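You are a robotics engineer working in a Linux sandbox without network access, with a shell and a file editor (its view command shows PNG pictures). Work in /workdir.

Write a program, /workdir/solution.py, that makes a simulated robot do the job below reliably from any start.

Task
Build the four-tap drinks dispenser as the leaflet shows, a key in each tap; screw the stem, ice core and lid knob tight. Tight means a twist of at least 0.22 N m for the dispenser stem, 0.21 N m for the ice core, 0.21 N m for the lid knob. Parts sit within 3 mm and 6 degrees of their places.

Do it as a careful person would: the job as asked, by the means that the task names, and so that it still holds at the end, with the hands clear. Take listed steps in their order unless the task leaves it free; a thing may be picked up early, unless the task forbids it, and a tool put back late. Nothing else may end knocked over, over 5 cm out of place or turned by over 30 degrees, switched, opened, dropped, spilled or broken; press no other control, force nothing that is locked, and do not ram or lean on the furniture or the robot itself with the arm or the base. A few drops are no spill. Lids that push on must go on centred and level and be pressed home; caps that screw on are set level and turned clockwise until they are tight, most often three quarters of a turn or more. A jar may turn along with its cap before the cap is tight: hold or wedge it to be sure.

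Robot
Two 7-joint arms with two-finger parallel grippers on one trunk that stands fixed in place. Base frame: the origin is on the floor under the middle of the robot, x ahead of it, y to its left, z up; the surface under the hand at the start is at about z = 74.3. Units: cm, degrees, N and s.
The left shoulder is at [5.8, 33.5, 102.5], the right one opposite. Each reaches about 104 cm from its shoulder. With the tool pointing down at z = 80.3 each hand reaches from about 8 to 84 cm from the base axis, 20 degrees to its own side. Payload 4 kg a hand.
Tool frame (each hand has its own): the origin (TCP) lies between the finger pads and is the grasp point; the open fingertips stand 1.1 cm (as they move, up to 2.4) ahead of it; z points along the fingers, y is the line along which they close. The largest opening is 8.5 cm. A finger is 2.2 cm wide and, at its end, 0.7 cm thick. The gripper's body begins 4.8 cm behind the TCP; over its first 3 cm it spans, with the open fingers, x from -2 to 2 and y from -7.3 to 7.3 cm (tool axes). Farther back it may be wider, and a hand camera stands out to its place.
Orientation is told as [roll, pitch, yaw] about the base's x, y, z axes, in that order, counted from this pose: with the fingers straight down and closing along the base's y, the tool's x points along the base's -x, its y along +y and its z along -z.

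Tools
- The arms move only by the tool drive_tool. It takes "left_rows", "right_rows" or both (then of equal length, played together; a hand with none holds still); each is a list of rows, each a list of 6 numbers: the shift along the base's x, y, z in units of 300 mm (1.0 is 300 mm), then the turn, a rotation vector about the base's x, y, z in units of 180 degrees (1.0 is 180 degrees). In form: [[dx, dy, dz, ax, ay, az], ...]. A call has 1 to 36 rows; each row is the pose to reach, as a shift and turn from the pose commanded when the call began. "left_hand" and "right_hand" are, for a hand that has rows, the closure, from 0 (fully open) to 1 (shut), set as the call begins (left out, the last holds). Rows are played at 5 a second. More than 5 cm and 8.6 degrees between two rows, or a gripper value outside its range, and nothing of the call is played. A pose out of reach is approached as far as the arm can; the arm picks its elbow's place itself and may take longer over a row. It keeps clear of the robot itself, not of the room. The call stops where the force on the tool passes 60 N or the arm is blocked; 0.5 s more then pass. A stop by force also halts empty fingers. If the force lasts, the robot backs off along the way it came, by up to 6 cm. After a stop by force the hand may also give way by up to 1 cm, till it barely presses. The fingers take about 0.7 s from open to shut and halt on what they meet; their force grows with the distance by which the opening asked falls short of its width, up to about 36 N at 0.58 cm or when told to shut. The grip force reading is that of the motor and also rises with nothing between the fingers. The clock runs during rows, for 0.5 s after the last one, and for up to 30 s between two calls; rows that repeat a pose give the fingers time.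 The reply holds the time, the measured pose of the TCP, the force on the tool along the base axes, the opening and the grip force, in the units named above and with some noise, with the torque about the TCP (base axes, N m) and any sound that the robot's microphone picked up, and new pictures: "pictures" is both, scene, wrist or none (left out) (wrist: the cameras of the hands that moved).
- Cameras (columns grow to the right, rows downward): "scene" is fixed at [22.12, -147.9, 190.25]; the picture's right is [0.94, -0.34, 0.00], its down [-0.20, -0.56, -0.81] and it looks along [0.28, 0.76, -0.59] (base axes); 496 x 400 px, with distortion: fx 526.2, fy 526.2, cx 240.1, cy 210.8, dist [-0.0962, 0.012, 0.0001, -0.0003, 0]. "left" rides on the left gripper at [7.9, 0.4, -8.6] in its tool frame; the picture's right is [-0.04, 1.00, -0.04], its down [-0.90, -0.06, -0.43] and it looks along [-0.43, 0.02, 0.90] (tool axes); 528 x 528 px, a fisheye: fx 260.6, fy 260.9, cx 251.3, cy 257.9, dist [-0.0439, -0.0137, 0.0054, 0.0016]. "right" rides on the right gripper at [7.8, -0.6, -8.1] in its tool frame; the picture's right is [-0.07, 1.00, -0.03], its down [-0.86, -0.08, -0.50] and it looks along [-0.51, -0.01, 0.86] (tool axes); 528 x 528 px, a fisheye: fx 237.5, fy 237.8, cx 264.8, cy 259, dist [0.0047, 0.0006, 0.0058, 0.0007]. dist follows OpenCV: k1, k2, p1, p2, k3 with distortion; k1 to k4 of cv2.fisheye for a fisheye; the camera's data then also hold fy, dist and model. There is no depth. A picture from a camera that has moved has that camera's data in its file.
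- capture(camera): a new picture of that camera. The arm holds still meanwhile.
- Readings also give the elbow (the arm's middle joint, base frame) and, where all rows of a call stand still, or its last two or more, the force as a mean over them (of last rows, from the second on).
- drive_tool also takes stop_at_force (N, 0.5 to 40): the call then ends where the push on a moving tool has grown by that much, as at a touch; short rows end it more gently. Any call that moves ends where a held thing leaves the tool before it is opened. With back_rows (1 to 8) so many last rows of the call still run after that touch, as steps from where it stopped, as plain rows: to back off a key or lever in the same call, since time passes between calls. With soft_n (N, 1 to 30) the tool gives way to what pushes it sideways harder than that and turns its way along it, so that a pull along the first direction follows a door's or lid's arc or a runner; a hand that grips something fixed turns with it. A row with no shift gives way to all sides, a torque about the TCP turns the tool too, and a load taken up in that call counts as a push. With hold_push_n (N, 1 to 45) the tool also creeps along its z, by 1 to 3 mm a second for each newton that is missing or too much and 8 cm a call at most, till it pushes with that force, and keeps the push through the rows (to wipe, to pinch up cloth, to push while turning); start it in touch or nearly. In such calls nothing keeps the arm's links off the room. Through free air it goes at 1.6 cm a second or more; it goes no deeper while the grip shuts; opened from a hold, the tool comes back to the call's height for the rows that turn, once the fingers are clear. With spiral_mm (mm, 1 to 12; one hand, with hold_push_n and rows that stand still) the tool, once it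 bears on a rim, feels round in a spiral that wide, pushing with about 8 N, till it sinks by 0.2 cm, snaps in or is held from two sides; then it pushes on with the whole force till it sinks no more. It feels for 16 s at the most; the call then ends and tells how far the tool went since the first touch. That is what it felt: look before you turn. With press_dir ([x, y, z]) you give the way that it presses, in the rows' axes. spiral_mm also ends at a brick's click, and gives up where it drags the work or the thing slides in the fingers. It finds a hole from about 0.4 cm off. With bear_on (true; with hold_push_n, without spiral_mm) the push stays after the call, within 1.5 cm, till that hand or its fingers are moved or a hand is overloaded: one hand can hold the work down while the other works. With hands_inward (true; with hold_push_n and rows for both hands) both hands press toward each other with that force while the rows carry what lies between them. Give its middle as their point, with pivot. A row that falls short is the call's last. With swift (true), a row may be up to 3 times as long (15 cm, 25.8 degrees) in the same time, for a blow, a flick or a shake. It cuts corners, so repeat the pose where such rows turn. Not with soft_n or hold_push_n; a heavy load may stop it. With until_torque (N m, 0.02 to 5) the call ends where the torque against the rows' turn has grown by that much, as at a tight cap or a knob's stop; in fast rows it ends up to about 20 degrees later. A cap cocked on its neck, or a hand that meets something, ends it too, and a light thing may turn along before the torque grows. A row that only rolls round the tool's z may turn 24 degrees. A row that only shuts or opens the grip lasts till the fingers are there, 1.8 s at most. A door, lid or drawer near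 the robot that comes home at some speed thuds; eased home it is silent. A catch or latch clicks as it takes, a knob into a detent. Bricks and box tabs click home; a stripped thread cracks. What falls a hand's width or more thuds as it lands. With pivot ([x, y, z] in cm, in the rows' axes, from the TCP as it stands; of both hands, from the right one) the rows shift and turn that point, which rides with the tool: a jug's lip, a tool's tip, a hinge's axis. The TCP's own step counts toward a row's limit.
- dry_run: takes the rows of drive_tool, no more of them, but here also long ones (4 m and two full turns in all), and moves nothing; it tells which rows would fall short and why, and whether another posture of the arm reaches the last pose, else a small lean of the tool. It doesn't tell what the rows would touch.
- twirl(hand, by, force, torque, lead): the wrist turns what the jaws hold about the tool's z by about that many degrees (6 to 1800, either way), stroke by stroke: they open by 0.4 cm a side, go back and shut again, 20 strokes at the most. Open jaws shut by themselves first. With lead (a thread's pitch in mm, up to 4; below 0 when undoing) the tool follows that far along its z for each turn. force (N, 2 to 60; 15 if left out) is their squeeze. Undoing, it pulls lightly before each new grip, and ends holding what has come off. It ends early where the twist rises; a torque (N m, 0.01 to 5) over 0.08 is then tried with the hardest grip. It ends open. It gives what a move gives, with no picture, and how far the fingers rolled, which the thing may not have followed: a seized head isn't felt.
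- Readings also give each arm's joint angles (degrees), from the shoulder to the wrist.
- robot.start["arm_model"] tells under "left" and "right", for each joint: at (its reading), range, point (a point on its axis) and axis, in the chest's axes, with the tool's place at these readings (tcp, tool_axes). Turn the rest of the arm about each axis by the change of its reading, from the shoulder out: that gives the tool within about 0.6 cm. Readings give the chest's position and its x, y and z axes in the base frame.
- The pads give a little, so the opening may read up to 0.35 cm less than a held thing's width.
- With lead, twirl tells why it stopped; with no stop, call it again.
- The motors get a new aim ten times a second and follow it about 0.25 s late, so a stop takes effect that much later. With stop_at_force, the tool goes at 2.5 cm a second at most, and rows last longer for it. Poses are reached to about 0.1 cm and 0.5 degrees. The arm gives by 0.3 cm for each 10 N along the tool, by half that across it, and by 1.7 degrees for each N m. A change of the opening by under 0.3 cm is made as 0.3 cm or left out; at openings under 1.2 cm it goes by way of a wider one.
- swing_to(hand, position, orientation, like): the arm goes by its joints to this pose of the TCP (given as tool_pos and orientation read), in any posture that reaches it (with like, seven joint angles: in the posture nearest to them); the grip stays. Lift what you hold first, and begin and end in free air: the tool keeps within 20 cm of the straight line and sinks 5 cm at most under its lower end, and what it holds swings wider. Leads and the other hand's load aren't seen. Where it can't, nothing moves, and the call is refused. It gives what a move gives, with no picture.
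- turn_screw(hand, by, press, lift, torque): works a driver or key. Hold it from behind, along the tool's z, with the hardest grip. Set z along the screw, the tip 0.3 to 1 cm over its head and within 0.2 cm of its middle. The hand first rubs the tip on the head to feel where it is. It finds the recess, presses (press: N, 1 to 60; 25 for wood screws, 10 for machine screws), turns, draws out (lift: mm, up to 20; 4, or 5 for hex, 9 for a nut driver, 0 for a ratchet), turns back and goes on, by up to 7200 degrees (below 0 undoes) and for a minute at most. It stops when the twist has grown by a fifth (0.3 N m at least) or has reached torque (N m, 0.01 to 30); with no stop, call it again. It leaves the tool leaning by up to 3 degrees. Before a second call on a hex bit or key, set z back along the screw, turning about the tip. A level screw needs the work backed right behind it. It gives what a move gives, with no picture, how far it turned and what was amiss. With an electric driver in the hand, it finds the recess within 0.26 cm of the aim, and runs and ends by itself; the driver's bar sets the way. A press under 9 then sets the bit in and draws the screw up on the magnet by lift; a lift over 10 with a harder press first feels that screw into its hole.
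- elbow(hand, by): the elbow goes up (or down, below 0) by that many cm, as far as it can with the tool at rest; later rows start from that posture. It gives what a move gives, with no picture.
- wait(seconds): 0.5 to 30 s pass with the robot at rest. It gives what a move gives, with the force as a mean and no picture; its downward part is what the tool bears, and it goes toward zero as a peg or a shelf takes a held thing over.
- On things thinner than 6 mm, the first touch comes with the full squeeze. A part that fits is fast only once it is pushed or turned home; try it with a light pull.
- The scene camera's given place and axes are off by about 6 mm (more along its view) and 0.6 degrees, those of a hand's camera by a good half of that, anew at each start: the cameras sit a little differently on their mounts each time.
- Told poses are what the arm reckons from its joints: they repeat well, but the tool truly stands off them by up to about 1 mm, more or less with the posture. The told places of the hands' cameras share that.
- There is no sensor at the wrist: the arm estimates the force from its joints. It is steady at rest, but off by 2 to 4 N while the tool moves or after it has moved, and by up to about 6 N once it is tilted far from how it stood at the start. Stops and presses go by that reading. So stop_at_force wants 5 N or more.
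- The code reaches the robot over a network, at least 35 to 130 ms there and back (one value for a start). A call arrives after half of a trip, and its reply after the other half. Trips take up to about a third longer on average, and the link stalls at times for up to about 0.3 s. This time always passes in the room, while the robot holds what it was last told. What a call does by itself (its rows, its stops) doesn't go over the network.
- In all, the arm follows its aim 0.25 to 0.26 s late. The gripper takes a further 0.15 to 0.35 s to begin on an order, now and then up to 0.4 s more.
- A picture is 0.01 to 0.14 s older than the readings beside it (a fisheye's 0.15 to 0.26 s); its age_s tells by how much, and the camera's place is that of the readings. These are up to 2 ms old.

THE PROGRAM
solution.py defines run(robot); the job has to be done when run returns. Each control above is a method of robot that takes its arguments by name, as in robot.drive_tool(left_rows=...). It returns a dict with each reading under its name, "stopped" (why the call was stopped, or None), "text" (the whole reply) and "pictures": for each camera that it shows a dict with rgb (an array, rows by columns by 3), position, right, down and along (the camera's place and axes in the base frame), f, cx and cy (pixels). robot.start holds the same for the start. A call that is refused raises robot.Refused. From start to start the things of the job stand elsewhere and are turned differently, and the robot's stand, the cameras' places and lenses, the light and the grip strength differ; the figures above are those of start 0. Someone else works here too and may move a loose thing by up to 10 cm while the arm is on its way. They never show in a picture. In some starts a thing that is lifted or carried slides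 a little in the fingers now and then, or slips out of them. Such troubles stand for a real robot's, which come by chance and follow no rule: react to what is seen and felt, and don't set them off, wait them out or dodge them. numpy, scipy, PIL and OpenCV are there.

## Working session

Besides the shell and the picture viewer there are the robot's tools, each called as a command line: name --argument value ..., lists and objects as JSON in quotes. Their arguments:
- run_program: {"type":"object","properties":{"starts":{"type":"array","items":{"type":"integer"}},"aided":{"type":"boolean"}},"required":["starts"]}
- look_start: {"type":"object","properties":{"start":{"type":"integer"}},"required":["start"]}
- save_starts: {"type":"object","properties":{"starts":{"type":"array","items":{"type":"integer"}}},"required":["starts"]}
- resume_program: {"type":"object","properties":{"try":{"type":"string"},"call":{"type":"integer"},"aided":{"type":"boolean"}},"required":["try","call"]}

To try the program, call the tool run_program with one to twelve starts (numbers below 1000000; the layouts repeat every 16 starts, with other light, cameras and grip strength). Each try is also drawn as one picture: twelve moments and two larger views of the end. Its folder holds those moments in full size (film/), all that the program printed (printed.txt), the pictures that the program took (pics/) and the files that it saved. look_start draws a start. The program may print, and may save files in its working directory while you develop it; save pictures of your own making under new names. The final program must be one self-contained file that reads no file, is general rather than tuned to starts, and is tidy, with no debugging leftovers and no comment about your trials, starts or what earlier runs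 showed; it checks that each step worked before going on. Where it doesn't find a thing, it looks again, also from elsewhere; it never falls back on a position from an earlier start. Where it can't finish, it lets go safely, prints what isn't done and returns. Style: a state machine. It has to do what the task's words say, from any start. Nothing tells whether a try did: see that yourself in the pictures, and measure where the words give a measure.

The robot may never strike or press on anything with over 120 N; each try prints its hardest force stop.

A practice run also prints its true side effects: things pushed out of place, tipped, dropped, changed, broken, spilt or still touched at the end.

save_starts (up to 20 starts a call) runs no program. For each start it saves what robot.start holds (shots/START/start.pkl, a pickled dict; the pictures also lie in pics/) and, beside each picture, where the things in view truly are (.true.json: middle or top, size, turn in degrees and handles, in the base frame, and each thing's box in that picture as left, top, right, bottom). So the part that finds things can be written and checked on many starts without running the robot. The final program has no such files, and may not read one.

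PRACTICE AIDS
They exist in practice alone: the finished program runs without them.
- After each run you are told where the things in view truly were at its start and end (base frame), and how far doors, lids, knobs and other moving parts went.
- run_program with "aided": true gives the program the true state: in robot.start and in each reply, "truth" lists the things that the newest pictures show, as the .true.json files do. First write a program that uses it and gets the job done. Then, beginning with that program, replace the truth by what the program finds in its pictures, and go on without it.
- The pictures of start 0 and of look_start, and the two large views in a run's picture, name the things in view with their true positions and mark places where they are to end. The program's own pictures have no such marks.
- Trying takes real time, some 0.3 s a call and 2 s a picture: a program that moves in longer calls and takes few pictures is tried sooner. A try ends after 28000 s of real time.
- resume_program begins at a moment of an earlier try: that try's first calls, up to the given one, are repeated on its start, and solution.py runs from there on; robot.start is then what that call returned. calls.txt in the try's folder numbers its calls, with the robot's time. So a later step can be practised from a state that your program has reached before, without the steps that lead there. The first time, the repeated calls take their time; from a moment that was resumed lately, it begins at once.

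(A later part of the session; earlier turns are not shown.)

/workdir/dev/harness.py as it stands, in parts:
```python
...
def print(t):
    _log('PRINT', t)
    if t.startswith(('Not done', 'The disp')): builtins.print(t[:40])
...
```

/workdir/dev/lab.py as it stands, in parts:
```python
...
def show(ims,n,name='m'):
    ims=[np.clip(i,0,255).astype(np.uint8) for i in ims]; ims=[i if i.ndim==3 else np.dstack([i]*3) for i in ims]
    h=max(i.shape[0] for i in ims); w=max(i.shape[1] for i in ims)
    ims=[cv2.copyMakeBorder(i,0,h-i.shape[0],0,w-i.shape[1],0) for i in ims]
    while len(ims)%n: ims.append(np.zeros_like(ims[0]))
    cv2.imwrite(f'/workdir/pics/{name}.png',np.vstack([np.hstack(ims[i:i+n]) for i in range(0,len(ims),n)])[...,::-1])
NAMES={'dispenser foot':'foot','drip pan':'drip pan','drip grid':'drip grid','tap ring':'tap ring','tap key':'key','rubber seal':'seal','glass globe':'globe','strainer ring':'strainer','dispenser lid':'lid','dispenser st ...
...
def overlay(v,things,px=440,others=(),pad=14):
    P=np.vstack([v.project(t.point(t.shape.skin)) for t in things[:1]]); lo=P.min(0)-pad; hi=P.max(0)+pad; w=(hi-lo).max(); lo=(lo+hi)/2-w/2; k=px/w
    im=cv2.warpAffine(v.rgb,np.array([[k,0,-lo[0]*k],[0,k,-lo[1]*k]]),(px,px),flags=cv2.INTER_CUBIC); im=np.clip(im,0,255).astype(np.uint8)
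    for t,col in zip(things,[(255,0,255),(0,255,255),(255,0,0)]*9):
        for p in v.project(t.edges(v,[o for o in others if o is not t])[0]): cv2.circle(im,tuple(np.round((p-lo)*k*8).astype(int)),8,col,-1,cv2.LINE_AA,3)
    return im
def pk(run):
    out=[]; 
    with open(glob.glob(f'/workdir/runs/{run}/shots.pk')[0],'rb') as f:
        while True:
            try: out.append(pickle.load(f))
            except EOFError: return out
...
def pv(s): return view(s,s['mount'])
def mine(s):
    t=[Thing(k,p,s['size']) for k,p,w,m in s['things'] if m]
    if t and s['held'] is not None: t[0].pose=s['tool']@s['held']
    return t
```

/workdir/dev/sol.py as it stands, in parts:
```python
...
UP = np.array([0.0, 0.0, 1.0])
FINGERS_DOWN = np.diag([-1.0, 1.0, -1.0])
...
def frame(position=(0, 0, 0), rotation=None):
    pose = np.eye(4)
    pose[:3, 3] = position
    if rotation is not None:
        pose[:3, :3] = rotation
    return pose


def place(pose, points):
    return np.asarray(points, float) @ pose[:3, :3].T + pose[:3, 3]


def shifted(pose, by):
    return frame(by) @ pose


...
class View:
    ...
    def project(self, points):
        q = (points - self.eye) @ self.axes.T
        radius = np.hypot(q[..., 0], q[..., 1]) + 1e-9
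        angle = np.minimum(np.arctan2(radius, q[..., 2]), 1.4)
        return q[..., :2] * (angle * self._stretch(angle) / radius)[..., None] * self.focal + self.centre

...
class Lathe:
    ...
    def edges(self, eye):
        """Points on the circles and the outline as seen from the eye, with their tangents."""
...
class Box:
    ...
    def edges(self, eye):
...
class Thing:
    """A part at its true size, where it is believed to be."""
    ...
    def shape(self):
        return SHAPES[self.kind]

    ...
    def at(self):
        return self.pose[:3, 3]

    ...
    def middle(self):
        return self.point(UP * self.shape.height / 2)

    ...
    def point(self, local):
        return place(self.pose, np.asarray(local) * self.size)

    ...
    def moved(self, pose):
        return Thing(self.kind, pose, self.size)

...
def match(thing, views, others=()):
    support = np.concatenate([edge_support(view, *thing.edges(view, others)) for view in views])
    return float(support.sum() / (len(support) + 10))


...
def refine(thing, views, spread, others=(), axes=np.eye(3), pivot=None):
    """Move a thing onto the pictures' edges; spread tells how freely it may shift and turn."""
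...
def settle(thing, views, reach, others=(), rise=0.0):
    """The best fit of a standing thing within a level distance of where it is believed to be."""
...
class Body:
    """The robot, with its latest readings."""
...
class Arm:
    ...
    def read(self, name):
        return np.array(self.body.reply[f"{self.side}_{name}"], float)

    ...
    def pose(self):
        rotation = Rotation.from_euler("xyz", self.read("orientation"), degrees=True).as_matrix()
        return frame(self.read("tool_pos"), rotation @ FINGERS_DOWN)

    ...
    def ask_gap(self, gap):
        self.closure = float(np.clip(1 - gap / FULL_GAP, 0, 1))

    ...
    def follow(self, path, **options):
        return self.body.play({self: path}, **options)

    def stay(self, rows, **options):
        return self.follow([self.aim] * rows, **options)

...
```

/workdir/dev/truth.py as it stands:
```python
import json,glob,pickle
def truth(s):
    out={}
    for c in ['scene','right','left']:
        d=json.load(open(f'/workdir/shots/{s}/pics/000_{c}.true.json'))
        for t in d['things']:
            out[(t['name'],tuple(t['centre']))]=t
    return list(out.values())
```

```bash
cd /workdir/dev; head -c 29000 src/80_machine.py
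```

```text
# ---------------------------------------------------------------- the state machine

# Hand poses (x, y, z, yaw, tilt) of the left and the right arm from which the table is surveyed.
SURVEY = [((50, 30, 104, 170, 28), (50, -22, 104, 190, 28)),
          ((76, 30, 103, 180, 28), (74, -26, 104, 180, 28)),
          ((74, 2, 103, 165, 30), (74, -56, 104, 170, 28)),
          ((54, 0, 102, 160, 20), (52, -54, 102, 170, 20)),
          ((60, 12, 98, 60, 0), (60, -40, 98, 70, 0)),
          ((62, 24, 96, 170, 0), (62, -28, 96, 190, 0)),
          ((60, 16, 98, 280, 0), (60, -22, 98, 310, 0))]
ELBOW_UP = {"left": [-10, 2, -10, 112, -6, 38, 12], "right": [-5, 4, -20, 111, 8, 38, -12]}
SEARCH = [(55, -62), (78, -58), (82, -34), (56, -38), (56, -14), (82, -10), (56, 10), (82, 14), (80, 38), (56, 34)]
PROBES = (0.0, 0.0, 0.17, -0.17, 0.34, -0.34)
MOST_STROKES = 20
MOST_SETBACKS = 14


def hand_pose(x, y, z, yaw, tilt):
    return frame([x, y, z], tool_axes(yaw, tilt))


class State(Enum):
    SURVEY = auto()
    PLAN = auto()
    FIND = auto()
    APPROACH = auto()
    GRASP = auto()
    DRAW = auto()
    LIFT = auto()
    AIM = auto()
    LOWER = auto()
    SCREW = auto()
    RELEASE = auto()
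    CHECK = auto()
    RECOVER = auto()
    FINISH = auto()
    DONE = auto()


class Builder:
    """The state machine. Each state is a method that returns the next state."""

    def __init__(self, robot):
        self.body = Body(robot)
        self.arm = self.body.arms[1]
        self.scene = self.planner = self.move = None
        self.held = None          # the pose of the part in the hand, in the tool's frame
        self.origin = None        # where that part was taken from
        self.misses = 0           # how often it failed to go in since then
        self.setbacks = Counter()
        self.sought = set()       # kinds that a search of the whole table did not turn up

    def run(self):
        state = State.SURVEY
        while state is not State.DONE:
            try:
                state = getattr(self, state.name.lower())()
            except Setback as setback:
                print(f"{self.step.kind}, {state.name.lower()}: {setback}")
                self.setbacks[self.progress] += 1
                if isinstance(setback, Slipped):
                    self.held = None
                if state is State.FINISH:
                    state = State.DONE
                else:
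                    state = State.RECOVER if self.setbacks[self.progress] < MOST_SETBACKS + 4 else State.FINISH

    # ------------------------------------------------------------ helpers

    @property
    def progress(self):
        return len(self.scene.built) if self.scene else 0

    @property
    def step(self):
        return LEAFLET[min(self.progress, len(LEAFLET) - 1)]

    @property
    def part(self):
        return PARTS[self.move.thing.kind]

    @property
    def width(self):
        return self.part.width * self.scene.size

    @property
    def missing(self):
        """The kinds of which fewer parts are known than the leaflet shows."""
        return set(Counter(part.kind for part in LEAFLET) - Counter(thing.kind for thing in self.scene.things))

    def carried(self):
        """The held part, brought up to date with the hand."""
        self.move.thing.pose = self.arm.pose @ self.held
        return self.move.thing

    def balls(self, arm):
        """The hand's balls, with those of what it holds."""
        balls = np.vstack([hand_balls(round(gap, 1)) for gap in {arm.gap, max(arm.gap, FULL_GAP * (1 - arm.closure))}])
        if self.held is None or arm is not self.arm:
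            return balls
        skin = self.move.thing.moved(self.held).point(self.move.thing.shape.skin)
        return np.vstack([balls, np.c_[skin, np.full(len(skin), 0.2)]])

    def obstacles(self, roaming=0.0):
        return self.scene.pillars([] if self.held is None else [self.move.thing], roaming)

    def route(self, goal, arm=None):
        arm = arm or self.arm
        return arm.route(goal, self.balls(arm), self.obstacles(ROAMING))

    def raised(self, pose, least, roaming=0.0):
        """The pose, raised by at least so much and till the hand is clear of everything."""
        return shifted(pose, UP * max(least, lift_needed(pose[None], self.balls(self.arm), self.obstacles(roaming), 1.0)[0]))

    def down_to(self, pose):
        """Rows' poses that go level till they are over a nearby pose, and then straight down on it."""
        return straight(self.arm.aim, shifted(pose, max((self.arm.aim - pose)[2, 3], 0.6) * UP), pose) + [pose]

    def park(self, arm):
        goal = hand_pose(34, 56 * arm.outward, 108, 180 + 30 * arm.outward, 5)
        if apart(arm.pose, goal) > 2:
            arm.go(self.route(goal, arm))

    def take_arm(self, arm):
        """Work with this arm, with the other one out of its way."""
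        for other in self.body.arms:
            if other is not arm:
                self.park(other)
        self.arm = arm

    def open_hand(self, by):
        self.arm.ask_gap(self.width + by)
        self.arm.stay(4)

    def shut_hand(self, **options):
        self.arm.ask_gap(self.width - 0.25 if self.part.soft else 0)
        self.arm.stay(6, **options)
        if abs(self.arm.gap - self.width) > 0.35:
            raise Setback("the fingers did not close on it")

    def look_around(self, point):
        """Three pictures of the table round a point."""
        self.take_arm(min(self.body.arms, key=lambda arm: np.linalg.norm(point - arm.shoulder)))
        arm, views, out = self.arm, [], bearing(point - self.arm.shoulder)
        arm.ask_gap(0)
        for side in (-1, 0, 1):
            x, y, _ = point - 12 * heading(out + 65 * side)
            pose = arm.within_reach(hand_pose(x, y, self.scene.table.z + 21, out + 180 + 25 * side, 26), EASY_REACH)
            views.append(arm.look(self.route(arm.within_reach(self.raised(pose, 0, ROAMING), FULL_REACH))))
        return views

    def vantage(self, aligned, target):
        """A pose near the aligned one from which the camera looks steeply past the held part at the target's top."""
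        arm, over = self.arm, self.raised(aligned, target.top[2] + 1.0 - self.move.goal[2, 3])
        marks = target.top + np.array([1.2 * heading(a) - z * UP for a in range(0, 360, 60) for z in (0, 1.5)])
        steepest = (target.top - arm.last_view.from_pose(over).eye) * [1, 1, 0]
        for shift in sorted(shifts_within(15, 1.5), key=lambda s: np.linalg.norm(s - steepest) + 0.6 * np.linalg.norm(s)):
            pose = shifted(over, shift)
            view, part = arm.last_view.from_pose(pose), self.move.thing.moved(pose @ self.held)
            hidden = [solid.hides(part.local(marks), part.local(view.eye)) for solid in part.shape.solids]
            if view.sees(marks).all() and not np.any(hidden) and arm.posture(self.raised(pose, 0))[0] < FULL_REACH:
                return self.raised(pose, 0)
        return over

    def check_hold(self, view):
        """See whether the part has slid in the fingers, and if so, how it sits now."""
        if self.arm.gap < self.width - 0.35:
            raise Slipped("it is no longer in the fingers")
        pinch = place(view.tool, (fingertip(self.width) - 0.7) * UP)
        self.held = np.linalg.inv(view.tool) @ refit_held(self.carried(), view, pinch, self.part.play).pose

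    # ------------------------------------------------------------ states

    def survey(self):
        """Look over the whole table with both hands, calibrate their cameras and find the parts."""
        arms, views = self.body.arms, []
        for arm, pose in zip(arms, SURVEY[0]):
            arm.swing(hand_pose(*pose), ELBOW_UP[arm.side])
            arm.ask_gap(0)
        for poses in SURVEY:
            goals = {arm: hand_pose(*pose) for arm, pose in zip(arms, poses)}
            self.body.play({arm: eased(partial(between, arm.aim, goal, spin=arm.spin_to(goal))) + [goal] * 2
                            for arm, goal in goals.items()}, pictures="wrist")
            views += [arm.view() for arm in arms]
        self.scene = Scene(views, {arm.side: arm.mount for arm in arms})
        self.planner = Planner(self.scene, arms)
        return State.PLAN

    def plan(self):
        """Choose the next move toward the leaflet's next step."""
        self.move = None
        if self.progress == len(LEAFLET) or self.setbacks[self.progress] >= MOST_SETBACKS:
            return State.FINISH
        things = [thing for thing in self.scene.loose if thing.kind == self.step.kind]
        if not things or self.missing - self.sought:
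            return State.FIND
        move = self.planner.advance(things)
        if move is None:
            raise Setback("no hand can get at it")
        self.take_arm(move.arm)
        self.move = move
        return State.APPROACH

    def find(self):
        """Look again for the missing parts: round where they were last, then all over the table."""
        scene = self.scene
        for point in [thing.middle for thing in scene.lost] + [np.r_[xy, scene.table.z] for xy in SEARCH]:
            if self.missing:
                views = self.look_around(point)
                scene.review(views)
                scene.discover([guess for kind in sorted(self.missing) for guess in scene.upright(kind)], views, 6)
        scene.lost, self.sought, self.planner.site = [], self.missing, None
        if not any(thing.kind == self.step.kind for thing in scene.loose):
            raise Setback("it was not found")
        return State.PLAN

    def approach(self):
        """Come over the part and see exactly where it is now, and that its neighbours have stayed."""
        arm, move, scene, thing = self.arm, self.move, self.scene, self.move.thing
        arm.ask_gap(max(self.width + OPENING, 6.5))
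        for roaming in (ROAMING, 0):
            pose = self.raised(thing.pose @ move.grip, 4.0, roaming)
            if roaming or np.linalg.norm((arm.aim - pose)[:3, 3]) > 1.5:
                view = arm.look(self.route(arm.within_reach(pose, FULL_REACH)) if roaming else straight(arm.aim, pose))
                scene.review([view], [thing])
                seen = settle(thing, [view], 1.0, scene.near(thing))
                if seen.match < LEAST_MATCH:
                    scene.lose(thing)
                if scene.lost:
                    return State.PLAN
                thing.pose = seen.pose
        if thing.kind == "foot" and apart(thing.pose, move.goal) < 0.8:
            scene.build(thing)
            return State.PLAN
        return State.GRASP

    def grasp(self):
        """Close the fingers on the part, and see how it sits in them."""
        arm, thing, pose = self.arm, self.move.thing, self.move.thing.pose @ self.move.grip
        arm.ask_gap(self.width + OPENING)
        over = shifted(pose, (arm.aim - pose)[2, 3] * UP)
        arm.go(straight(arm.aim, over) + [over] * 3)
        arm.go(straight(arm.aim, pose), stop_at_force=12)
        self.shut_hand(pictures="wrist")
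        view, closing = arm.view(), pose[:3, 1]
        self.origin, self.misses = thing.pose, 0
        thing.pose = shifted(thing.pose, closing * (closing @ (arm.pose - pose)[:3, 3]))
        if not self.part.rim:
            spread = np.array([0.1, 0.1, 0, 0.3, 0.3, 3 if thing.kind == "tap ring" else 0])
            thing.pose = refine(thing, [view], spread, self.scene.near(thing), pivot=thing.at).pose
        self.held = np.linalg.inv(arm.pose) @ thing.pose
        if self.part.rim:
            self.check_hold(view)
        return State.DRAW if self.move.drawn else State.LIFT

    def draw(self):
        """Slide the part along the table."""
        self.arm.go(straight(self.arm.aim, shifted(self.arm.aim, (self.move.goal - self.origin)[:3, 3])))
        return State.RELEASE

    def lift(self):
        """Lift the part straight up and see that it has come along."""
        self.check_hold(self.arm.look(straight(self.arm.aim, shifted(self.arm.aim, 3.5 * UP))))
        return State.AIM

    def aim(self):
        """Carry the part to where the camera sees both it and its goal, and measure both."""
        move, scene = self.move, self.scene
        aligned = move.goal @ np.linalg.inv(self.held)
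        if not (move.to_seat and scene.built):
            self.check_hold(self.arm.look(self.route(self.raised(aligned, 3.0))))
            return State.LOWER
        support = scene.named(self.part.support)
        target = {"key": Thing("tap", frame([*move.goal[:2, 3], support.at[2]]), scene.size),
                  "seal": scene.named("stem")}.get(self.part.kind, support)
        view = self.arm.look(self.route(self.vantage(aligned, target)))
        self.check_hold(view)
        hiding = [self.carried()] + scene.built[scene.built.index(support) + 1:]
        seen = settle(support, [view], 0.6, hiding)
        if seen.match < LEAST_MATCH:
            raise Setback(f"the {support.kind} is not where it was")
        change = seen.pose @ np.linalg.inv(support.pose)
        target, move.goal = target.moved(change @ target.pose), change @ move.goal
        for thing in scene.built:
            thing.pose = change @ thing.pose
        if target.kind != support.kind:
            hiding += [support] * (target.kind == "stem")
            move.goal[:2, 3] = refine(target, [view], np.array([0.03, 0.03, 0, 0, 0, 0]), hiding).at[:2]
        return State.LOWER

    def lower(self):
        """Line the part up over its goal and bring it down gently till it bears."""
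        arm, move, part = self.arm, self.move, self.part
        probe = PROBES[self.misses % len(PROBES)] * heading(bearing(arm.aim[:3, 0]))
        home = shifted(move.goal, probe) @ np.linalg.inv(self.held)
        start = shifted(home, ((part.entry - part.seat) * self.scene.size + 1.0 if move.to_seat else 2.0) * UP)
        home[2, 3] += part.runs * self.scene.size * move.to_seat
        arm.go(self.down_to(start))
        miss = (move.goal[:3, 3] + probe - self.carried().at) * [1, 1, 0]
        arm.follow([shifted(arm.aim, miss - z * UP) for z in np.arange(0.1, (arm.pose - home)[2, 3] + 0.65, 0.2)],
                   stop_at_force=6)
        if (arm.pose - home)[2, 3] > part.slack and move.to_seat and part.feel:
            arm.stay(3, hold_push_n=8, spiral_mm=3, press_dir=[0, 0, -1])
        if (arm.pose - home)[2, 3] > part.slack:
            raise Setback("it caught on the way down")
        return State.SCREW if part.twist and move.to_seat else State.RELEASE

    def screw(self):
        """Turn the part clockwise, stroke by stroke, till it has twice running held more than the twist asked for."""
        arm, start, proofs = self.arm, self.arm.pose, 0
        axis, self.held = (self.move.goal[:2, 3] + self.carried().at[:2]) / 2, None
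        angles = np.arange(0, np.clip(arm.roll + ROLL_LIMIT, 40, 150), ROW_TURN)
        arm.follow([turned(arm.aim, -angle * UP, np.r_[axis, 0]) for angle in angles], hold_push_n=5)
        for _ in range(MOST_STROKES):
            if abs(wrap(yaw_and_tilt(arm.pose)[0] - yaw_and_tilt(start)[0])) > 70:
                axis = pivot_between(start, arm.pose)
            loaded = arm.read("ft_torque")[2]
            self.open_hand(1.4)
            proofs = proofs + 1 if loaded - arm.read("ft_torque")[2] > self.part.twist + 0.04 else 0
            if proofs == 2:
                return State.CHECK
            centred = frame([*axis, arm.pose[2, 3]], tool_axes(yaw_and_tilt(arm.pose)[0]))
            back = rolled(centred, -15 if proofs else arm.roll - ROLL_LIMIT)
            for path in (back[:1], back, back[-1:]):
                arm.go(path)
            self.shut_hand()
            start = arm.pose
            if proofs or arm.follow(rolled(arm.aim, 270, 10), hold_push_n=5, until_torque=0.3):
                arm.follow(rolled(arm.aim, 9, 2))
        raise Setback("it did not get tight")

    def release(self):
        self.carried()
        self.held = None
        self.open_hand(1.2)
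        return State.CHECK

    def check(self):
        """Rise from the part and see that it stays where it belongs."""
        arm, move, scene = self.arm, self.move, self.scene
        move.thing.pose = move.goal
        view = arm.look(straight(arm.aim, self.raised(arm.aim, 4.0)))
        seen = settle(move.thing, [view], 0.6, scene.near(move.thing))
        if seen.match < LEAST_MATCH or (move.to_seat and apart(seen.pose, move.goal) > 0.35):
            raise Setback("it is not in its place")
        move.thing.pose = seen.pose
        if move.to_seat:
            scene.build(move.thing)
        return State.PLAN

    def recover(self):
        """After a setback: aim a held part anew or take it back; else let go, rise and look for it."""
        arm, move = self.arm, self.move
        if move is None:
            return State.PLAN if self.scene else State.SURVEY
        if self.held is None:
            self.open_hand(OPENING)
            move.thing.pose = frame([*(arm.pose @ np.linalg.inv(move.grip))[:2, 3], self.scene.table.z])
            arm.go(straight(arm.aim, arm.within_reach(self.raised(arm.aim, 4.0), FULL_REACH)))
            self.scene.lose(move.thing)
            return State.PLAN
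        self.misses += 1
        if self.misses >= len(PROBES) or self.setbacks[self.progress] >= MOST_SETBACKS:
            move.goal, move.to_seat = self.origin, False
        arm.go(straight(arm.aim, self.raised(arm.aim, 1.0)))
        return State.AIM

    def finish(self):
        """Take the hands clear and tell what is left undone."""
        undone = [part.kind for part in LEAFLET[self.progress:]]
        print("Not done: " + ", ".join(undone) if undone else "The dispenser is built.")
        if self.held is not None:
            self.arm.follow(straight(self.arm.aim, shifted(self.arm.aim, -30 * UP)), stop_at_force=6)
            self.release()
        for arm in self.body.arms if self.scene else ():
            self.park(arm)
        return State.DONE


def run(robot):
    Builder(robot).run()
```

```bash
cd /workdir/dev; cat harness.py; cat build.sh; cat lg.py; cat ev.sh; cat v.py; cat lab.py; ls /workdir /workdir/dev; nproc
```

```text
# ================================================================ practice harness (not part of the program)
import pickle, os, traceback, time as _time
_LOG = open('log.txt', 'w', buffering=1)
_NAMES = {'dispenser foot':'foot','tap key':'key','rubber seal':'seal','glass globe':'globe','strainer ring':'strainer','dispenser lid':'lid','dispenser stem':'stem','lid knob':'knob'}
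np.set_printoptions(precision=2, suppress=True, linewidth=200)
import builtins
def _log(*a): builtins.print(*a, file=_LOG)
def print(t):
    _log('PRINT', t)
    if t.startswith(('Not done', 'The disp')): builtins.print(t[:40])
_ST = dict(n=0, shots=0, b=None, state='', truth=None)
_call = Body.call
def call(self, control, **a):
    _ST['n'] += 1
    try: return _call(self, control, **a)
    finally:
        r = self.reply; h = a.get('hand') or ('right' if 'right_rows' in a else 'left')
        if r.get('pictures'): _ST['truth'] = r.get('truth')
        extra = {k: v for k, v in r.items() if not k.startswith(('left', 'right', 'chest', 'time_s', 'text', 'truth', 'pictures', 'stopped', 'stops so', 'arm_model'))}
        opts = {k: v for k, v in a.items() if not k.startswith(('left', 'right', 'pictures', 'hand', 'like', 'position', 'orientation'))}
        _log(f"   c{_ST['n']} t{r['time_s']} {h[0]} {len(a.get(h + '_rows', [])) or control} {opts or ''} {r[h + '_tool_pos']} {r[h + '_orientation']} F{r[h + '_ft_force']} T{r[h + '_ft_torque']} g{r[h + '_finger_gap']}/{r[h + '_grasp_force']} q{np.round(r[h + '_joint angles']).astype(int).tolist()} {r['stopped'] or ''} {extra or ''}".replace(', ', ' '))
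Body.call = call
_view = Arm.view
def view(self):
    b = _ST['b']; v = _view(self); v.number = _ST['shots']; _ST['shots'] += 1
    with open('shots.pk', 'ab') as f:
        pickle.dump(dict(side=self.side, picture=dict(self.body.reply['pictures'][self.side]), tool=self.pose, gap=self.gap, truth=self.body.reply.get('truth'), mount=self.mount.copy(), state=_ST['state'], call=_ST['n'],
                         kind=b.move.thing.kind if b.move else None, held=b.held, goal=b.move.goal if b.move else None, size=b.scene.size if b.scene else 1, z=b.scene.table.z if b.scene else 0,
                         things=[(t.kind, t.pose, 'b' if t in b.scene.built else 'l' if t in b.scene.loose else 'f', bool(b.move) and t is b.move.thing) for t in b.scene.things] if b.scene else []), f)
    return v
Arm.view = view
def _err(t):
    c = [x for x in _ST['truth'] or [] if _NAMES.get(x['name'], x['name']) == t.kind]
    if not c: return ''
    x = min(c, key=lambda x: np.linalg.norm(x['centre'] - t.middle))
    return f"err{t.middle - x['centre']} tilt {x['tilt']}"
_settle = settle
def settle(thing, views, *a, **k):
    r = _settle(thing, views, *a, **k)
    if _ST['state'] not in ('survey', 'find') and (not _ST.get('rev') or r.match < .3): _log(f"   fit v{[v.number for v in views]} {r.kind} m{r.match:.2f} d{r.at - thing.at} {_err(r)}")
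    return r
_review = Scene.review
def review(self, *a):
    _ST['rev'] = 1; _review(self, *a); _ST['rev'] = 0
Scene.review = review
_refit = refit_held
def refit_held(thing, view, *a):
    r = _refit(thing, view, *a); R = view.tool[:3, :3]
    _log(f"   hold v{view.number} {r.kind} m{match(thing, [view]):.2f} {_err(thing)}" + ('' if r is thing else f" SLID m{r.match:.2f} d{(r.middle - thing.middle) @ R} a{turn_vector(r.pose[:3, :3] @ thing.pose[:3, :3].T) @ R} {_err(r)}"))
    return r
def _wrap(name):
    f = getattr(Builder, name)
    def g(self):
        _ST['b'] = self; _ST['state'] = name; t0 = _time.process_time()
        try: r = f(self)
        except Exception as e:
            _log(f'!! {name} {self.step.kind}: {e!r}')
            if not isinstance(e, Setback): _log(traceback.format_exc())
            raise
        m = self.move
        if name == 'survey': _log('SURVEY', round(self.scene.size, 3), round(self.scene.table.z, 2), [a.mount for a in self.body.arms], ' '.join(f'{t.kind[-4:]} {t.match:.2f}' for t in self.scene.things))
        elif name == 'plan' and r is State.APPROACH: _log(f"PLAN {m.thing.kind} {m.arm.side} {m.thing.at} -> {'seat' if m.to_seat else 'spot'} {m.goal[:3, 3]} tilt {np.linalg.norm(yaw_and_tilt(m.grip)[1]):.0f} cost {m.cost:.1f}")
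        elif name in ('find', 'recover'): _log(f' {name.upper()} -> {r.name} cpu {_time.process_time() - t0:.0f}')
        return r
    setattr(Builder, name, g)
for _s in State:
    if hasattr(Builder, _s.name.lower()): _wrap(_s.name.lower())
#!/bin/sh
# build.sh: dev/sol.py only; build.sh dev: solution.py with harness; build.sh final: clean solution.py
cd /workdir && cat dev/src/*.py > dev/sol.py
[ "$1" = dev ] && cat dev/sol.py dev/harness.py > solution.py
[ "$1" = final ] && cp dev/sol.py solution.py
python -m py_compile dev/sol.py; rm -rf dev/__pycache__
"""lg.py run pattern before after [nth]: compact log lines round the nth match"""
import sys,re
run,pat,b,a=sys.argv[1:5]; n=int(sys.argv[5]) if len(sys.argv)>5 else 0
L=open(f"/workdir/runs/{run.replace('_','_start')}/log.txt").read().split('\n')
i=[k for k,l in enumerate(L) if re.search(pat,l)][n]
for l in L[max(0,i-int(b)):i+int(a)+1]:
    if '-q' not in sys.argv: l=re.sub(r' q\[.*? (-?\d+)\]',r' q\1',l)
    l=re.sub(r'stopped in row (\d+) \(\w+ hand\): ',r'STOP\1 ',l); l=re.sub(r"[{}']| t\d+\.\d|; the commanded.*|stop_at_|hold_|until_",'',l)
    print(re.sub(' +',' ',l)[:190])
#!/bin/sh
# ev.sh 023 [extra pattern]: setbacks per start, repeats folded
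for d in $(ls -dv /workdir/runs/$1_*); do echo "== ${d##*/}: $(tail -1 $d/printed.txt | cut -c1-22) spirals $(grep -c spiral $d/log.txt)"; grep -E "^!!|^DROP|${2:-XXX}" $d/log.txt | sed -E "s/(Setback|Slipped)\(.//; s/ +/ /g; s/stopped in row [0-9]+ \([a-z ]+\)://; s/; the commanded.*//" | cut -c1-${3:-120} | uniq -c | sed -E 's/^ +(1 )?//'; done
"""v.py run:n,n,... [run:n..] [-z]: pictures of a run (with -z zoomed on the part with its overlay)"""
from lab import *
ims=[]; Z='-z' in sys.argv
for a in sys.argv[1:]:
    if ':' not in a: continue
    run,ns=a.split(':'); S=pk(run.replace('_','_start'))
    for n in map(int,ns.split(',')):
        s=S[n]; im=overlay(pv(s),mine(s),400,pad=30) if Z and mine(s) else s['picture']['rgb'].copy()
        cv2.putText(im,f"{run}:{n} {s['state']} {s['kind']}",(4,14),0,.45,(255,255,0)); ims.append(im)
show(ims,min(4,len(ims)))
import sys,pickle,glob,os; sys.path.insert(0,'/workdir/dev')
from sol import *
import sol
np.set_printoptions(precision=2,suppress=True,linewidth=200)
def shots(run): return pickle.load(open(f'/workdir/runs/{run}/shots.pkl','rb'))
def view(s,mount=np.zeros(6)):
    if 'picture' in s: return View(s['picture'],s['side'],s['tool'],s['gap'],mount)
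    h=s['cam']; r=s['read']
    return View(s,h,frame(r[h+'_tool_pos'],Rotation.from_euler('xyz',r[h+'_orientation'],degrees=True).as_matrix()@FINGERS_DOWN),r[h+'_finger_gap'],mount)
def show(ims,n,name='m'):
    ims=[np.clip(i,0,255).astype(np.uint8) for i in ims]; ims=[i if i.ndim==3 else np.dstack([i]*3) for i in ims]
    h=max(i.shape[0] for i in ims); w=max(i.shape[1] for i in ims)
    ims=[cv2.copyMakeBorder(i,0,h-i.shape[0],0,w-i.shape[1],0) for i in ims]
    while len(ims)%n: ims.append(np.zeros_like(ims[0]))
    cv2.imwrite(f'/workdir/pics/{name}.png',np.vstack([np.hstack(ims[i:i+n]) for i in range(0,len(ims),n)])[...,::-1])
NAMES={'dispenser foot':'foot','drip pan':'drip pan','drip grid':'drip grid','tap ring':'tap ring','tap key':'key','rubber seal':'seal','glass globe':'globe','strainer ring':'strainer','dispenser lid':'lid','dispenser stem':'stem','ice core':'ice core','lid knob':'knob','key block':'key block'}
from truth import truth
def true_size(s):
    T={t['name']:t for t in truth(s)}; T0={t['name']:t for t in truth(0)}
    f=lambda T:sum(T[n]['size'][0] for n in('drip pan','drip grid','tap ring','dispenser foot','dispenser lid','glass globe'))+T['ice core']['size'][2]+T['dispenser stem']['size'][2]
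    return f(T)/f(T0)
def true_things(tr,size):
    return [Thing(NAMES[t['name']],frame([*t['centre'][:2],t['foot_top_z'][0]],turn(UP*t['yaw'])),size) for t in tr if t['name'] in NAMES]
def overlay(v,things,px=440,others=(),pad=14):
    P=np.vstack([v.project(t.point(t.shape.skin)) for t in things[:1]]); lo=P.min(0)-pad; hi=P.max(0)+pad; w=(hi-lo).max(); lo=(lo+hi)/2-w/2; k=px/w
    im=cv2.warpAffine(v.rgb,np.array([[k,0,-lo[0]*k],[0,k,-lo[1]*k]]),(px,px),flags=cv2.INTER_CUBIC); im=np.clip(im,0,255).astype(np.uint8)
    for t,col in zip(things,[(255,0,255),(0,255,255),(255,0,0)]*9):
        for p in v.project(t.edges(v,[o for o in others if o is not t])[0]): cv2.circle(im,tuple(np.round((p-lo)*k*8).astype(int)),8,col,-1,cv2.LINE_AA,3)
    return im
def pk(run):
    out=[]; 
    with open(glob.glob(f'/workdir/runs/{run}/shots.pk')[0],'rb') as f:
        while True:
            try: out.append(pickle.load(f))
            except EOFError: return out
_shots=shots
def shots(run): return _shots(run) if os.path.exists(f'/workdir/runs/{run}/shots.pkl') else [s for s in pk(run) if s['state']=='survey']
def pv(s): return view(s,s['mount'])
def mine(s):
    t=[Thing(k,p,s['size']) for k,p,w,m in s['things'] if m]
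    if t and s['held'] is not None: t[0].pose=s['tool']@s['held']
    return t
/workdir:
dev
pics
runs
shots
solution.py
start0

/workdir/dev:
base.py
build.sh
cal0.py
cal1.py
ev.sh
exp.py
harness.py
lab.py
lg.py
mount0.pkl
sol.py
src
sub.py
t_aim.py
t_cal.py
t_col.py
t_core.py
t_find.py
t_key.py
t_ky.py
t_lay.py
t_model.py
t_ortho.py
t_plan.py
t_x.py
tq.py
truth.py
v.py
vw.py
x_pan.py
x_screw.py
x_survey.py
2
```

```bash
cd /workdir/dev; python lg.py 023_6 'PLAN seal' 0 45
```

```text
PLAN seal right [ 69.44 -15.06 75.13] -> seat [ 66.25 -27.96 87.02] tilt 10 cost 3.2
 c130 r 12 [69.26 -15.11 81.49] [0.0 9.8 -165.2] F[-1.0 0.5 -2.2] T[-0.13 -0.21 0.28] g6.51/0.0 q-26 
 fit v[61] seal m0.81 d[-0.05 -0.05 0. ] err[-0.21 -0.1 -0.12] tilt 0
 c131 r 4 [69.23 -15.22 81.52] [0.0 9.8 -165.2] F[-0.1 0.3 -1.5] T[-0.06 -0.08 0.28] g6.25/0.0 q-26 
 c132 r 3 force: 12 [69.2 -15.16 77.47] [0.0 9.8 -165.2] F[-1.6 -1.0 -0.4] T[0.09 -0.13 0.08] g6.25/0.0 q-28 
 c133 r 6 [69.2 -15.17 77.51] [0.0 9.8 -164.7] F[-1.7 -0.9 -0.6] T[0.05 -0.17 0.13] g4.48/10.0 q-27 
 c134 r 4 [69.24 -15.16 81.04] [0.0 10.0 -164.7] F[0.0 -1.5 -1.9] T[0.04 0.03 0.11] g4.48/10.8 q-26 
 hold v63 seal m0.70 err[-0.15 -0.04 -0.19] tilt 0
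 c135 r 13 [61.55 -27.89 92.99] [0.2 10.1 -179.8] F[0.4 -1.8 -2.5] T[0.36 -0.08 0.2] g4.48/10.6 q-32 
 hold v64 seal m0.68 err[-0.24 -0.03 -0.14] tilt 0
 fit v[64] tap ring m0.53 d[-0.1 0.08 0. ] err[-0.15 -0.07 -0.05] tilt 0
 c136 r 5 [65.98 -27.71 92.8] [0.2 10.1 -179.8] F[0.9 -3.3 -1.5] T[0.41 -0.03 0.25] g4.48/10.6 q-29 
 c137 r 20 force: 6 [65.92 -27.7 91.67] [0.2 10.1 -179.9] F[-1.3 -1.9 -1.3] T[0.19 -0.12 0.28] g4.48/10.3 q-29 STOP10 the force on the tool changed by as much as was asked
!! lower seal: Setback(it caught on the way down)
PRINT seal, lower: it caught on the way down
 c138 r 2 [65.91 -27.66 93.03] [-0.1 9.8 -179.9] F[-0.6 -0.2 -1.5] T[-0.01 -0.05 0.1] g4.48/10.5 q-28 
 RECOVER -> AIM cpu 0
 c139 r 8 [61.41 -27.75 92.95] [-0.1 9.8 -179.9] F[0.6 0.0 -2.0] T[-0.08 0.05 0.1] g4.48/10.0 q-30 
 hold v65 seal m0.67 err[-0.19 -0.08 -0.18] tilt 0
 fit v[65] tap ring m0.54 d[ 0.01 -0.01 0. ] err[-0.14 -0.09 -0.05] tilt 0
 c140 r 5 [66.01 -27.72 92.78] [-0.1 9.7 -179.9] F[-0.4 -0.4 -0.5] T[-0.08 -0.11 0.29] g4.48/10.9 q-28 
 c141 r 20 force: 6 [65.96 -27.75 91.64] [-0.1 9.7 -179.9] F[-1.2 0.4 0.9] T[-0.2 -0.11 0.13] g4.48/9.9 q-29 STOP10 the force on the tool changed by as much as was asked
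!! lower seal: Setback(it caught on the way down)
PRINT seal, lower: it caught on the way down
 c142 r 2 [65.97 -27.7 93.06] [-0.1 9.8 -179.9] F[0.2 0.7 -1.8] T[-0.17 -0.05 0.02] g4.48/10.1 q-28 
 RECOVER -> AIM cpu 0
 c143 r 7 [61.49 -27.7 93.01] [-0.1 10.0 -179.9] F[-0.5 -0.6 -2.1] T[0.01 -0.21 0.06] g4.48/10.3 q-30 
 hold v66 seal m0.68 err[-0.21 -0.03 -0.12] tilt 0
 fit v[66] tap ring m0.54 d[-0.01 0.01 0. ] err[-0.16 -0.07 -0.05] tilt 0
 c144 r 6 [66.08 -27.65 92.75] [-0.1 9.9 -179.9] F[-0.5 -2.8 0.2] T[0.34 -0.05 0.21] g4.48/11.0 q-28 
 c145 r 20 force: 6 [66.1 -27.76 91.69] [-0.1 9.9 -179.9] F[-0.8 -0.3 -0.3] T[0.06 -0.11 0.18] g4.48/10.0 q-29 STOP10 the force on the tool changed by as much as was asked
!! lower seal: Setback(it caught on the way down)
PRINT seal, lower: it caught on the way down
 c146 r 2 [66.12 -27.71 93.03] [-0.1 10.0 -179.9] F[-1.2 -0.7 -1.7] T[0.19 -0.13 0.0] g4.48/10.8 q-28 
 RECOVER -> AIM cpu 0
 c147 r 9 [61.46 -27.67 92.95] [0.0 9.8 179.6] F[0.3 -2.1 -1.2] T[0.26 0.13 0.14] g4.48/10.3 q-31 
 hold v67 seal m0.68 err[-0.24 -0.01 -0.18] tilt 1
 fit v[67] tap ring m0.52 d[0.01 0. 0. ] err[-0.15 -0.07 -0.05] tilt 0
 c148 r 5 [65.8 -27.64 92.76] [0.0 9.9 179.6] F[-1.3 -3.0 -1.9] T[0.35 -0.14 0.29] g4.48/10.5 q-29 
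 c149 r 20 force: 6 [65.78 -27.79 91.65] [0.0 9.8 179.6] F[-0.3 -1.3 -0.6] T[-0.02 0.03 0.18] g4.48/10.4 q-29 STOP9 the force on the tool changed by as much as was asked
!! lower seal: Setback(it caught on the way down)
PRINT seal, lower: it caught on the way down
 c150 r 2 [65.8 -27.71 93.05] [0.0 9.9 179.6] F[0.4 -0.6 -0.3] T[-0.08 0.15 0.11] g4.48/10.5 q-28 
 RECOVER -> AIM cpu 0
 c151 r 7 [61.44 -27.66 93.02] [0.0 9.8 -179.9] F[0.3 -0.8 0.1] T[0.01 0.19 0.1] g4.48/10.2 q-30 
 hold v68 seal m0.66 err[-0.16 0. -0.11] tilt 0
```

```bash
cd /workdir/dev; cat > t_off.py <<'EOF'
"""t_off.py run kind: true level offset of the held part from the stem's axis at each lowering"""
from lab import *
import re
def offsets(run,kind):
    S=pk(run); L=open(f'/workdir/runs/{run}/log.txt').read().split('\n'); out=[]
    C={int(m[1]):(k,l) for k,l in enumerate(L) if (m:=re.match(r'\s+c(\d+) ',l))}
    for s in S:
        if s['state']=='aim' and s['kind']==kind and s['truth']:
            T={NAMES.get(t['name'],t['name']):t for t in s['truth']}
            ref={'lid':'ice core','knob':'ice core','strainer':'ice core','drip pan':'foot','drip grid':'foot','stem':'foot'}.get(kind,'stem')
            if kind not in T or ref not in T: continue
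            k,l=C.get(s['call']+2,(0,''))
            if 'stop_at_force' not in l: continue
            p,o=[np.array(x.split(),float) for x in re.findall(r'\[(.*?)\]',l)[:2]]
            tool=frame(p,Rotation.from_euler('xyz',o,degrees=True).as_matrix()@FINGERS_DOWN)
            c=place(tool@np.linalg.inv(s['tool']),T[kind]['centre'])
            d=(c-T[ref]['centre'])[:2]
            if np.linalg.norm(d)<2: out.append((d,round(c[2]-T[kind]['size'][2]/2-T[ref]['foot_top_z'][1],2),T[ref]['tilt'],'CAUGHT' if any(x.startswith('!!') for x in L[k+1:k+3]) else 'spiral' if 'spiral' in L[k+1] else 'ok'))
    return out
if __name__=='__main__':
    for run in sorted(glob.glob(f'/workdir/runs/{sys.argv[1]}_start*/')):
        run=run.split('/')[-2]
        print(run,' | '.join(f'{d} {z} t{t} {r}' for d,z,t,r in offsets(run,sys.argv[2])[:7]))
EOF
python t_off.py 023 seal; python t_off.py 022 seal
```

```text
023_start10 [0.14 0.06] -2.42 t0 ok
023_start11 [-0.1   0.22] 0.04 t0 CAUGHT | [-0.03  0.1 ] -2.38 t0 ok
023_start12 [-0.08  0.11] -2.36 t0 ok
023_start13 [0.02 0.14] -1.54 t0 CAUGHT | [0.05 0.04] -1.61 t0 CAUGHT | [0.16 0.05] -0.08 t0 CAUGHT | [-0.02 -0.06] -2.5 t0 ok
023_start14 [-0.04 -0.04] -2.33 t0 ok
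023_start15 
023_start6 [0.07 0.19] -0.07 t0 CAUGHT | [0.05 0.2 ] -0.06 t0 CAUGHT | [0.21 0.14] -0.07 t0 CAUGHT | [-0.08  0.08] -0.05 t0 CAUGHT | [0.45 0.08] -0.12 t0 CAUGHT | [-0.24  0.17] -0.09 t0 CAUGHT | [0.16 0.2 ] -0.03 t0 CAUGHT
023_start7 [0.07 0.04] -2.41 t0 ok
023_start8 
023_start9 [-0.01  0.03] -2.52 t0 ok
022_start0 [0.02 0.07] -2.37 t0 ok
022_start1 [ 0.12 -0.12] -2.55 t0 ok
022_start2 [-0.   -0.06] -0.5 t0 CAUGHT | [-0.11 -0.34] -0.13 t0 CAUGHT | [0.08 0.06] -2.12 t0 ok
022_start3 [-0.05  0.05] -2.35 t0 ok
022_start4 [-0.1   0.02] -2.44 t0 ok
022_start5 [0.16 0.08] -0.04 t0 CAUGHT | [-0.03  0.01] -2.48 t0 ok
```

```bash
cd /workdir/dev; cat t_aim.py; cat > t_seal.py <<'EOF'
from lab import *
ims=[]
for run in ['023_start6','023_start11','023_start13','022_start5','022_start2','023_start10']:
    s=[s for s in pk(run) if s['state']=='aim' and s['kind']=='seal'][0]
    v=pv(s); th={k:Thing(k,p,s['size']) for k,p,w,m in s['things'] if w=='b'}
    T={NAMES.get(t['name'],t['name']):t for t in s['truth']}
    ring=settle(th['tap ring'],[v],0.6,mine(s)); st=th['stem'].moved(ring.pose@np.linalg.inv(th['tap ring'].pose)@th['stem'].pose)
    f=refine(st,[v],np.array([.03,.03,0,0,0,0]),mine(s)+[ring])
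    print(run,'ring',ring.at[:2]-T['stem']['centre'][:2],'stem0',st.at[:2]-T['stem']['centre'][:2],'stem',f.at[:2]-T['stem']['centre'][:2],'seal',mine(s)[0].middle[:2]-T['seal']['centre'][:2], 'true ring-stem',np.subtract(T['tap ring']['centre'],T['stem']['centre'])[:2])
    tap=Thing('tap',frame(f.top-3.6*UP*s['size']),s['size'])
    im=overlay(v,[tap],300,pad=10); 
    P=v.project(tap.point(tap.shape.skin)); lo=P.min(0)-10; hi=P.max(0)+10; w=(hi-lo).max(); lo=(lo+hi)/2-w/2; k=300/w
    im=np.clip(cv2.warpAffine(v.rgb,np.array([[k,0,-lo[0]*k],[0,k,-lo[1]*k]]),(300,300),flags=cv2.INTER_CUBIC),0,255).astype(np.uint8)
    for p in v.project(f.edges(v,[ring])[0]): cv2.circle(im,tuple(np.round((p-lo)*k*8).astype(int)),8,(255,0,255),-1,cv2.LINE_AA,3)
    ims.append(im)
show(ims,3)
EOF
python t_seal.py
```

```text
from lab import *
def aims(runs):
    for run in runs:
        for n,s in enumerate(pk(run)):
            if s['state']!='aim' or s['kind'] in('foot',) or s['held'] is None or s['goal'][2,3]<s['z']+1.3: continue
            v=pv(s); B=[Thing(k,p,s['size']) for k,p,w,m in s['things'] if w=='b']; sup=next(b for b in B if b.kind==PARTS[s['kind']].support)
            tr={NAMES.get(t['name']):t for t in s['truth']}
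            if sup.kind in tr and s['kind'] in tr: yield run,n,s,v,B,sup,mine(s)[0],tr
def zoom(v,pt,P,w=56,px=320):
    c=v.project(pt); lo=c-w/2; k=px/w
    im=np.clip(cv2.warpAffine(v.rgb,np.array([[k,0,-lo[0]*k],[0,k,-lo[1]*k]]),(px,px),flags=cv2.INTER_CUBIC),0,255).astype(np.uint8)
    for p in v.project(P): cv2.circle(im,tuple(np.round((p-lo)*k*8).astype(int)),8,(255,0,255),-1,cv2.LINE_AA,3)
    return im
if __name__=='__main__':
  ims={}
  for run,n,s,v,B,sup,me,tr in aims([f'022_start{i}' for i in (0,2,3,4,5)]):
    if s['kind'] not in('stem','seal','ice core','lid') or (s['kind'],run) in ims: continue
    H=[me]+B[B.index(sup)+1:]; f=settle(sup,[v],.6,H); e=(f.middle-tr[sup.kind]['centre'])-(me.middle-tr[me.kind]['centre'])
    im=zoom(v,f.top-.6*UP,f.edges(v,H)[0]); cv2.putText(im,f"{run[-1]}:{n} {s['kind']} {f.match:.2f} {e[:2]}",(4,14),0,.45,(255,255,0)); ims[s['kind'],run]=im
  show([ims[k] for k in sorted(ims,key=lambda k:(k[0]=='lid',k))],5)
023_start6 ring [-0.05 -0.07] stem0 [-0.05  0.08] stem [-0.05  0.09] seal [-0.24 -0.03] true ring-stem [0.  0.1]
023_start11 ring [0.01 0.01] stem0 [-0.07  0.01] stem [-0.08  0.02] seal [-0.04 -0.12] true ring-stem [0.  0.1]
023_start13 ring [ 0.08 -0.08] stem0 [ 0.02 -0.02] stem [ 0.02 -0.03] seal [-0.09 -0.11] true ring-stem [0.  0.1]
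022_start5 ring [ 0.16 -0.04] stem0 [ 0.11 -0.03] stem [ 0.1 -0. ] seal [ 0.04 -0.2 ] true ring-stem [0.  0.1]
022_start2 ring [ 0.07 -0.16] stem0 [-0.03 -0.17] stem [-0.01 -0.18] seal [-0.07 -0.11] true ring-stem [0. 0.]
023_start10 ring [ 0.14 -0.11] stem0 [ 0.08 -0.05] stem [ 0.07 -0.08] seal [-0.1  -0.11] true ring-stem [0.  0.1]
```

View /workdir/pics/m.png

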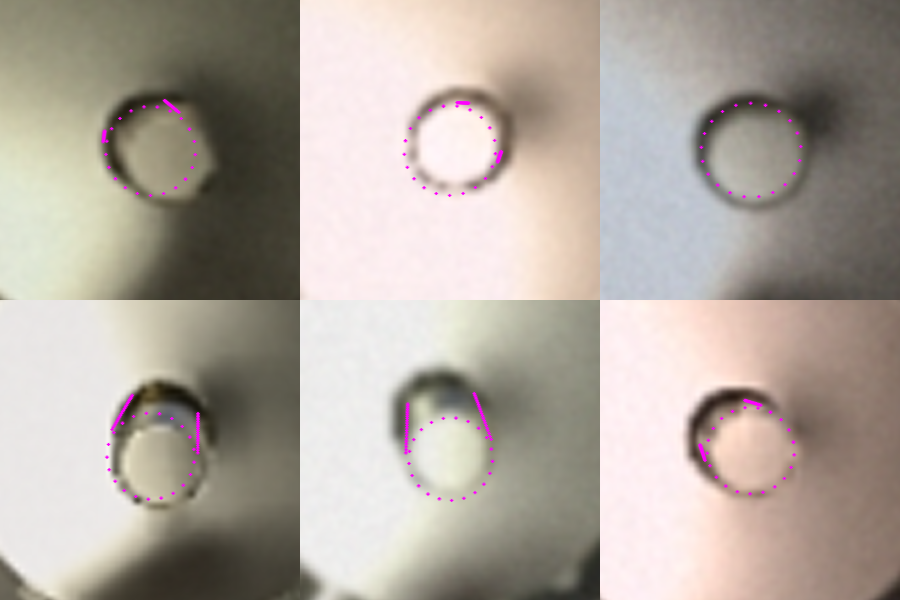

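```bash
cd /workdir/dev; cat > x_seal.py <<'EOF'

def run(robot):
    body = Body(robot); arm = body.arms[1]
    def say(t): print(t, arm.pose[:3, 3].round(2), arm.gap, arm.read('grasp_force'), arm.read('ft_force'), body.reply['stopped'])
    for g in (4.1, 3.9, 0):
        arm.ask_gap(g); arm.stay(5, pictures='wrist'); say(f'gap {g}')
    arm.follow([shifted(arm.aim, -z * UP) for z in np.arange(0.1, 4.0, 0.2)], stop_at_force=6); say('down')
    arm.stay(3, hold_push_n=8, spiral_mm=3, press_dir=[0, 0, -1], pictures='wrist'); say('spiral'); print(body.reply['text'][-400:])
EOF
sed 's/self.shoulder = np.add.*/self.shoulder = np.array([5.8, 33.5 * self.outward, 102.5])/' sol.py > /tmp/s.py; cat /tmp/s.py x_seal.py > ../solution.py
```

```text
(no output)
```

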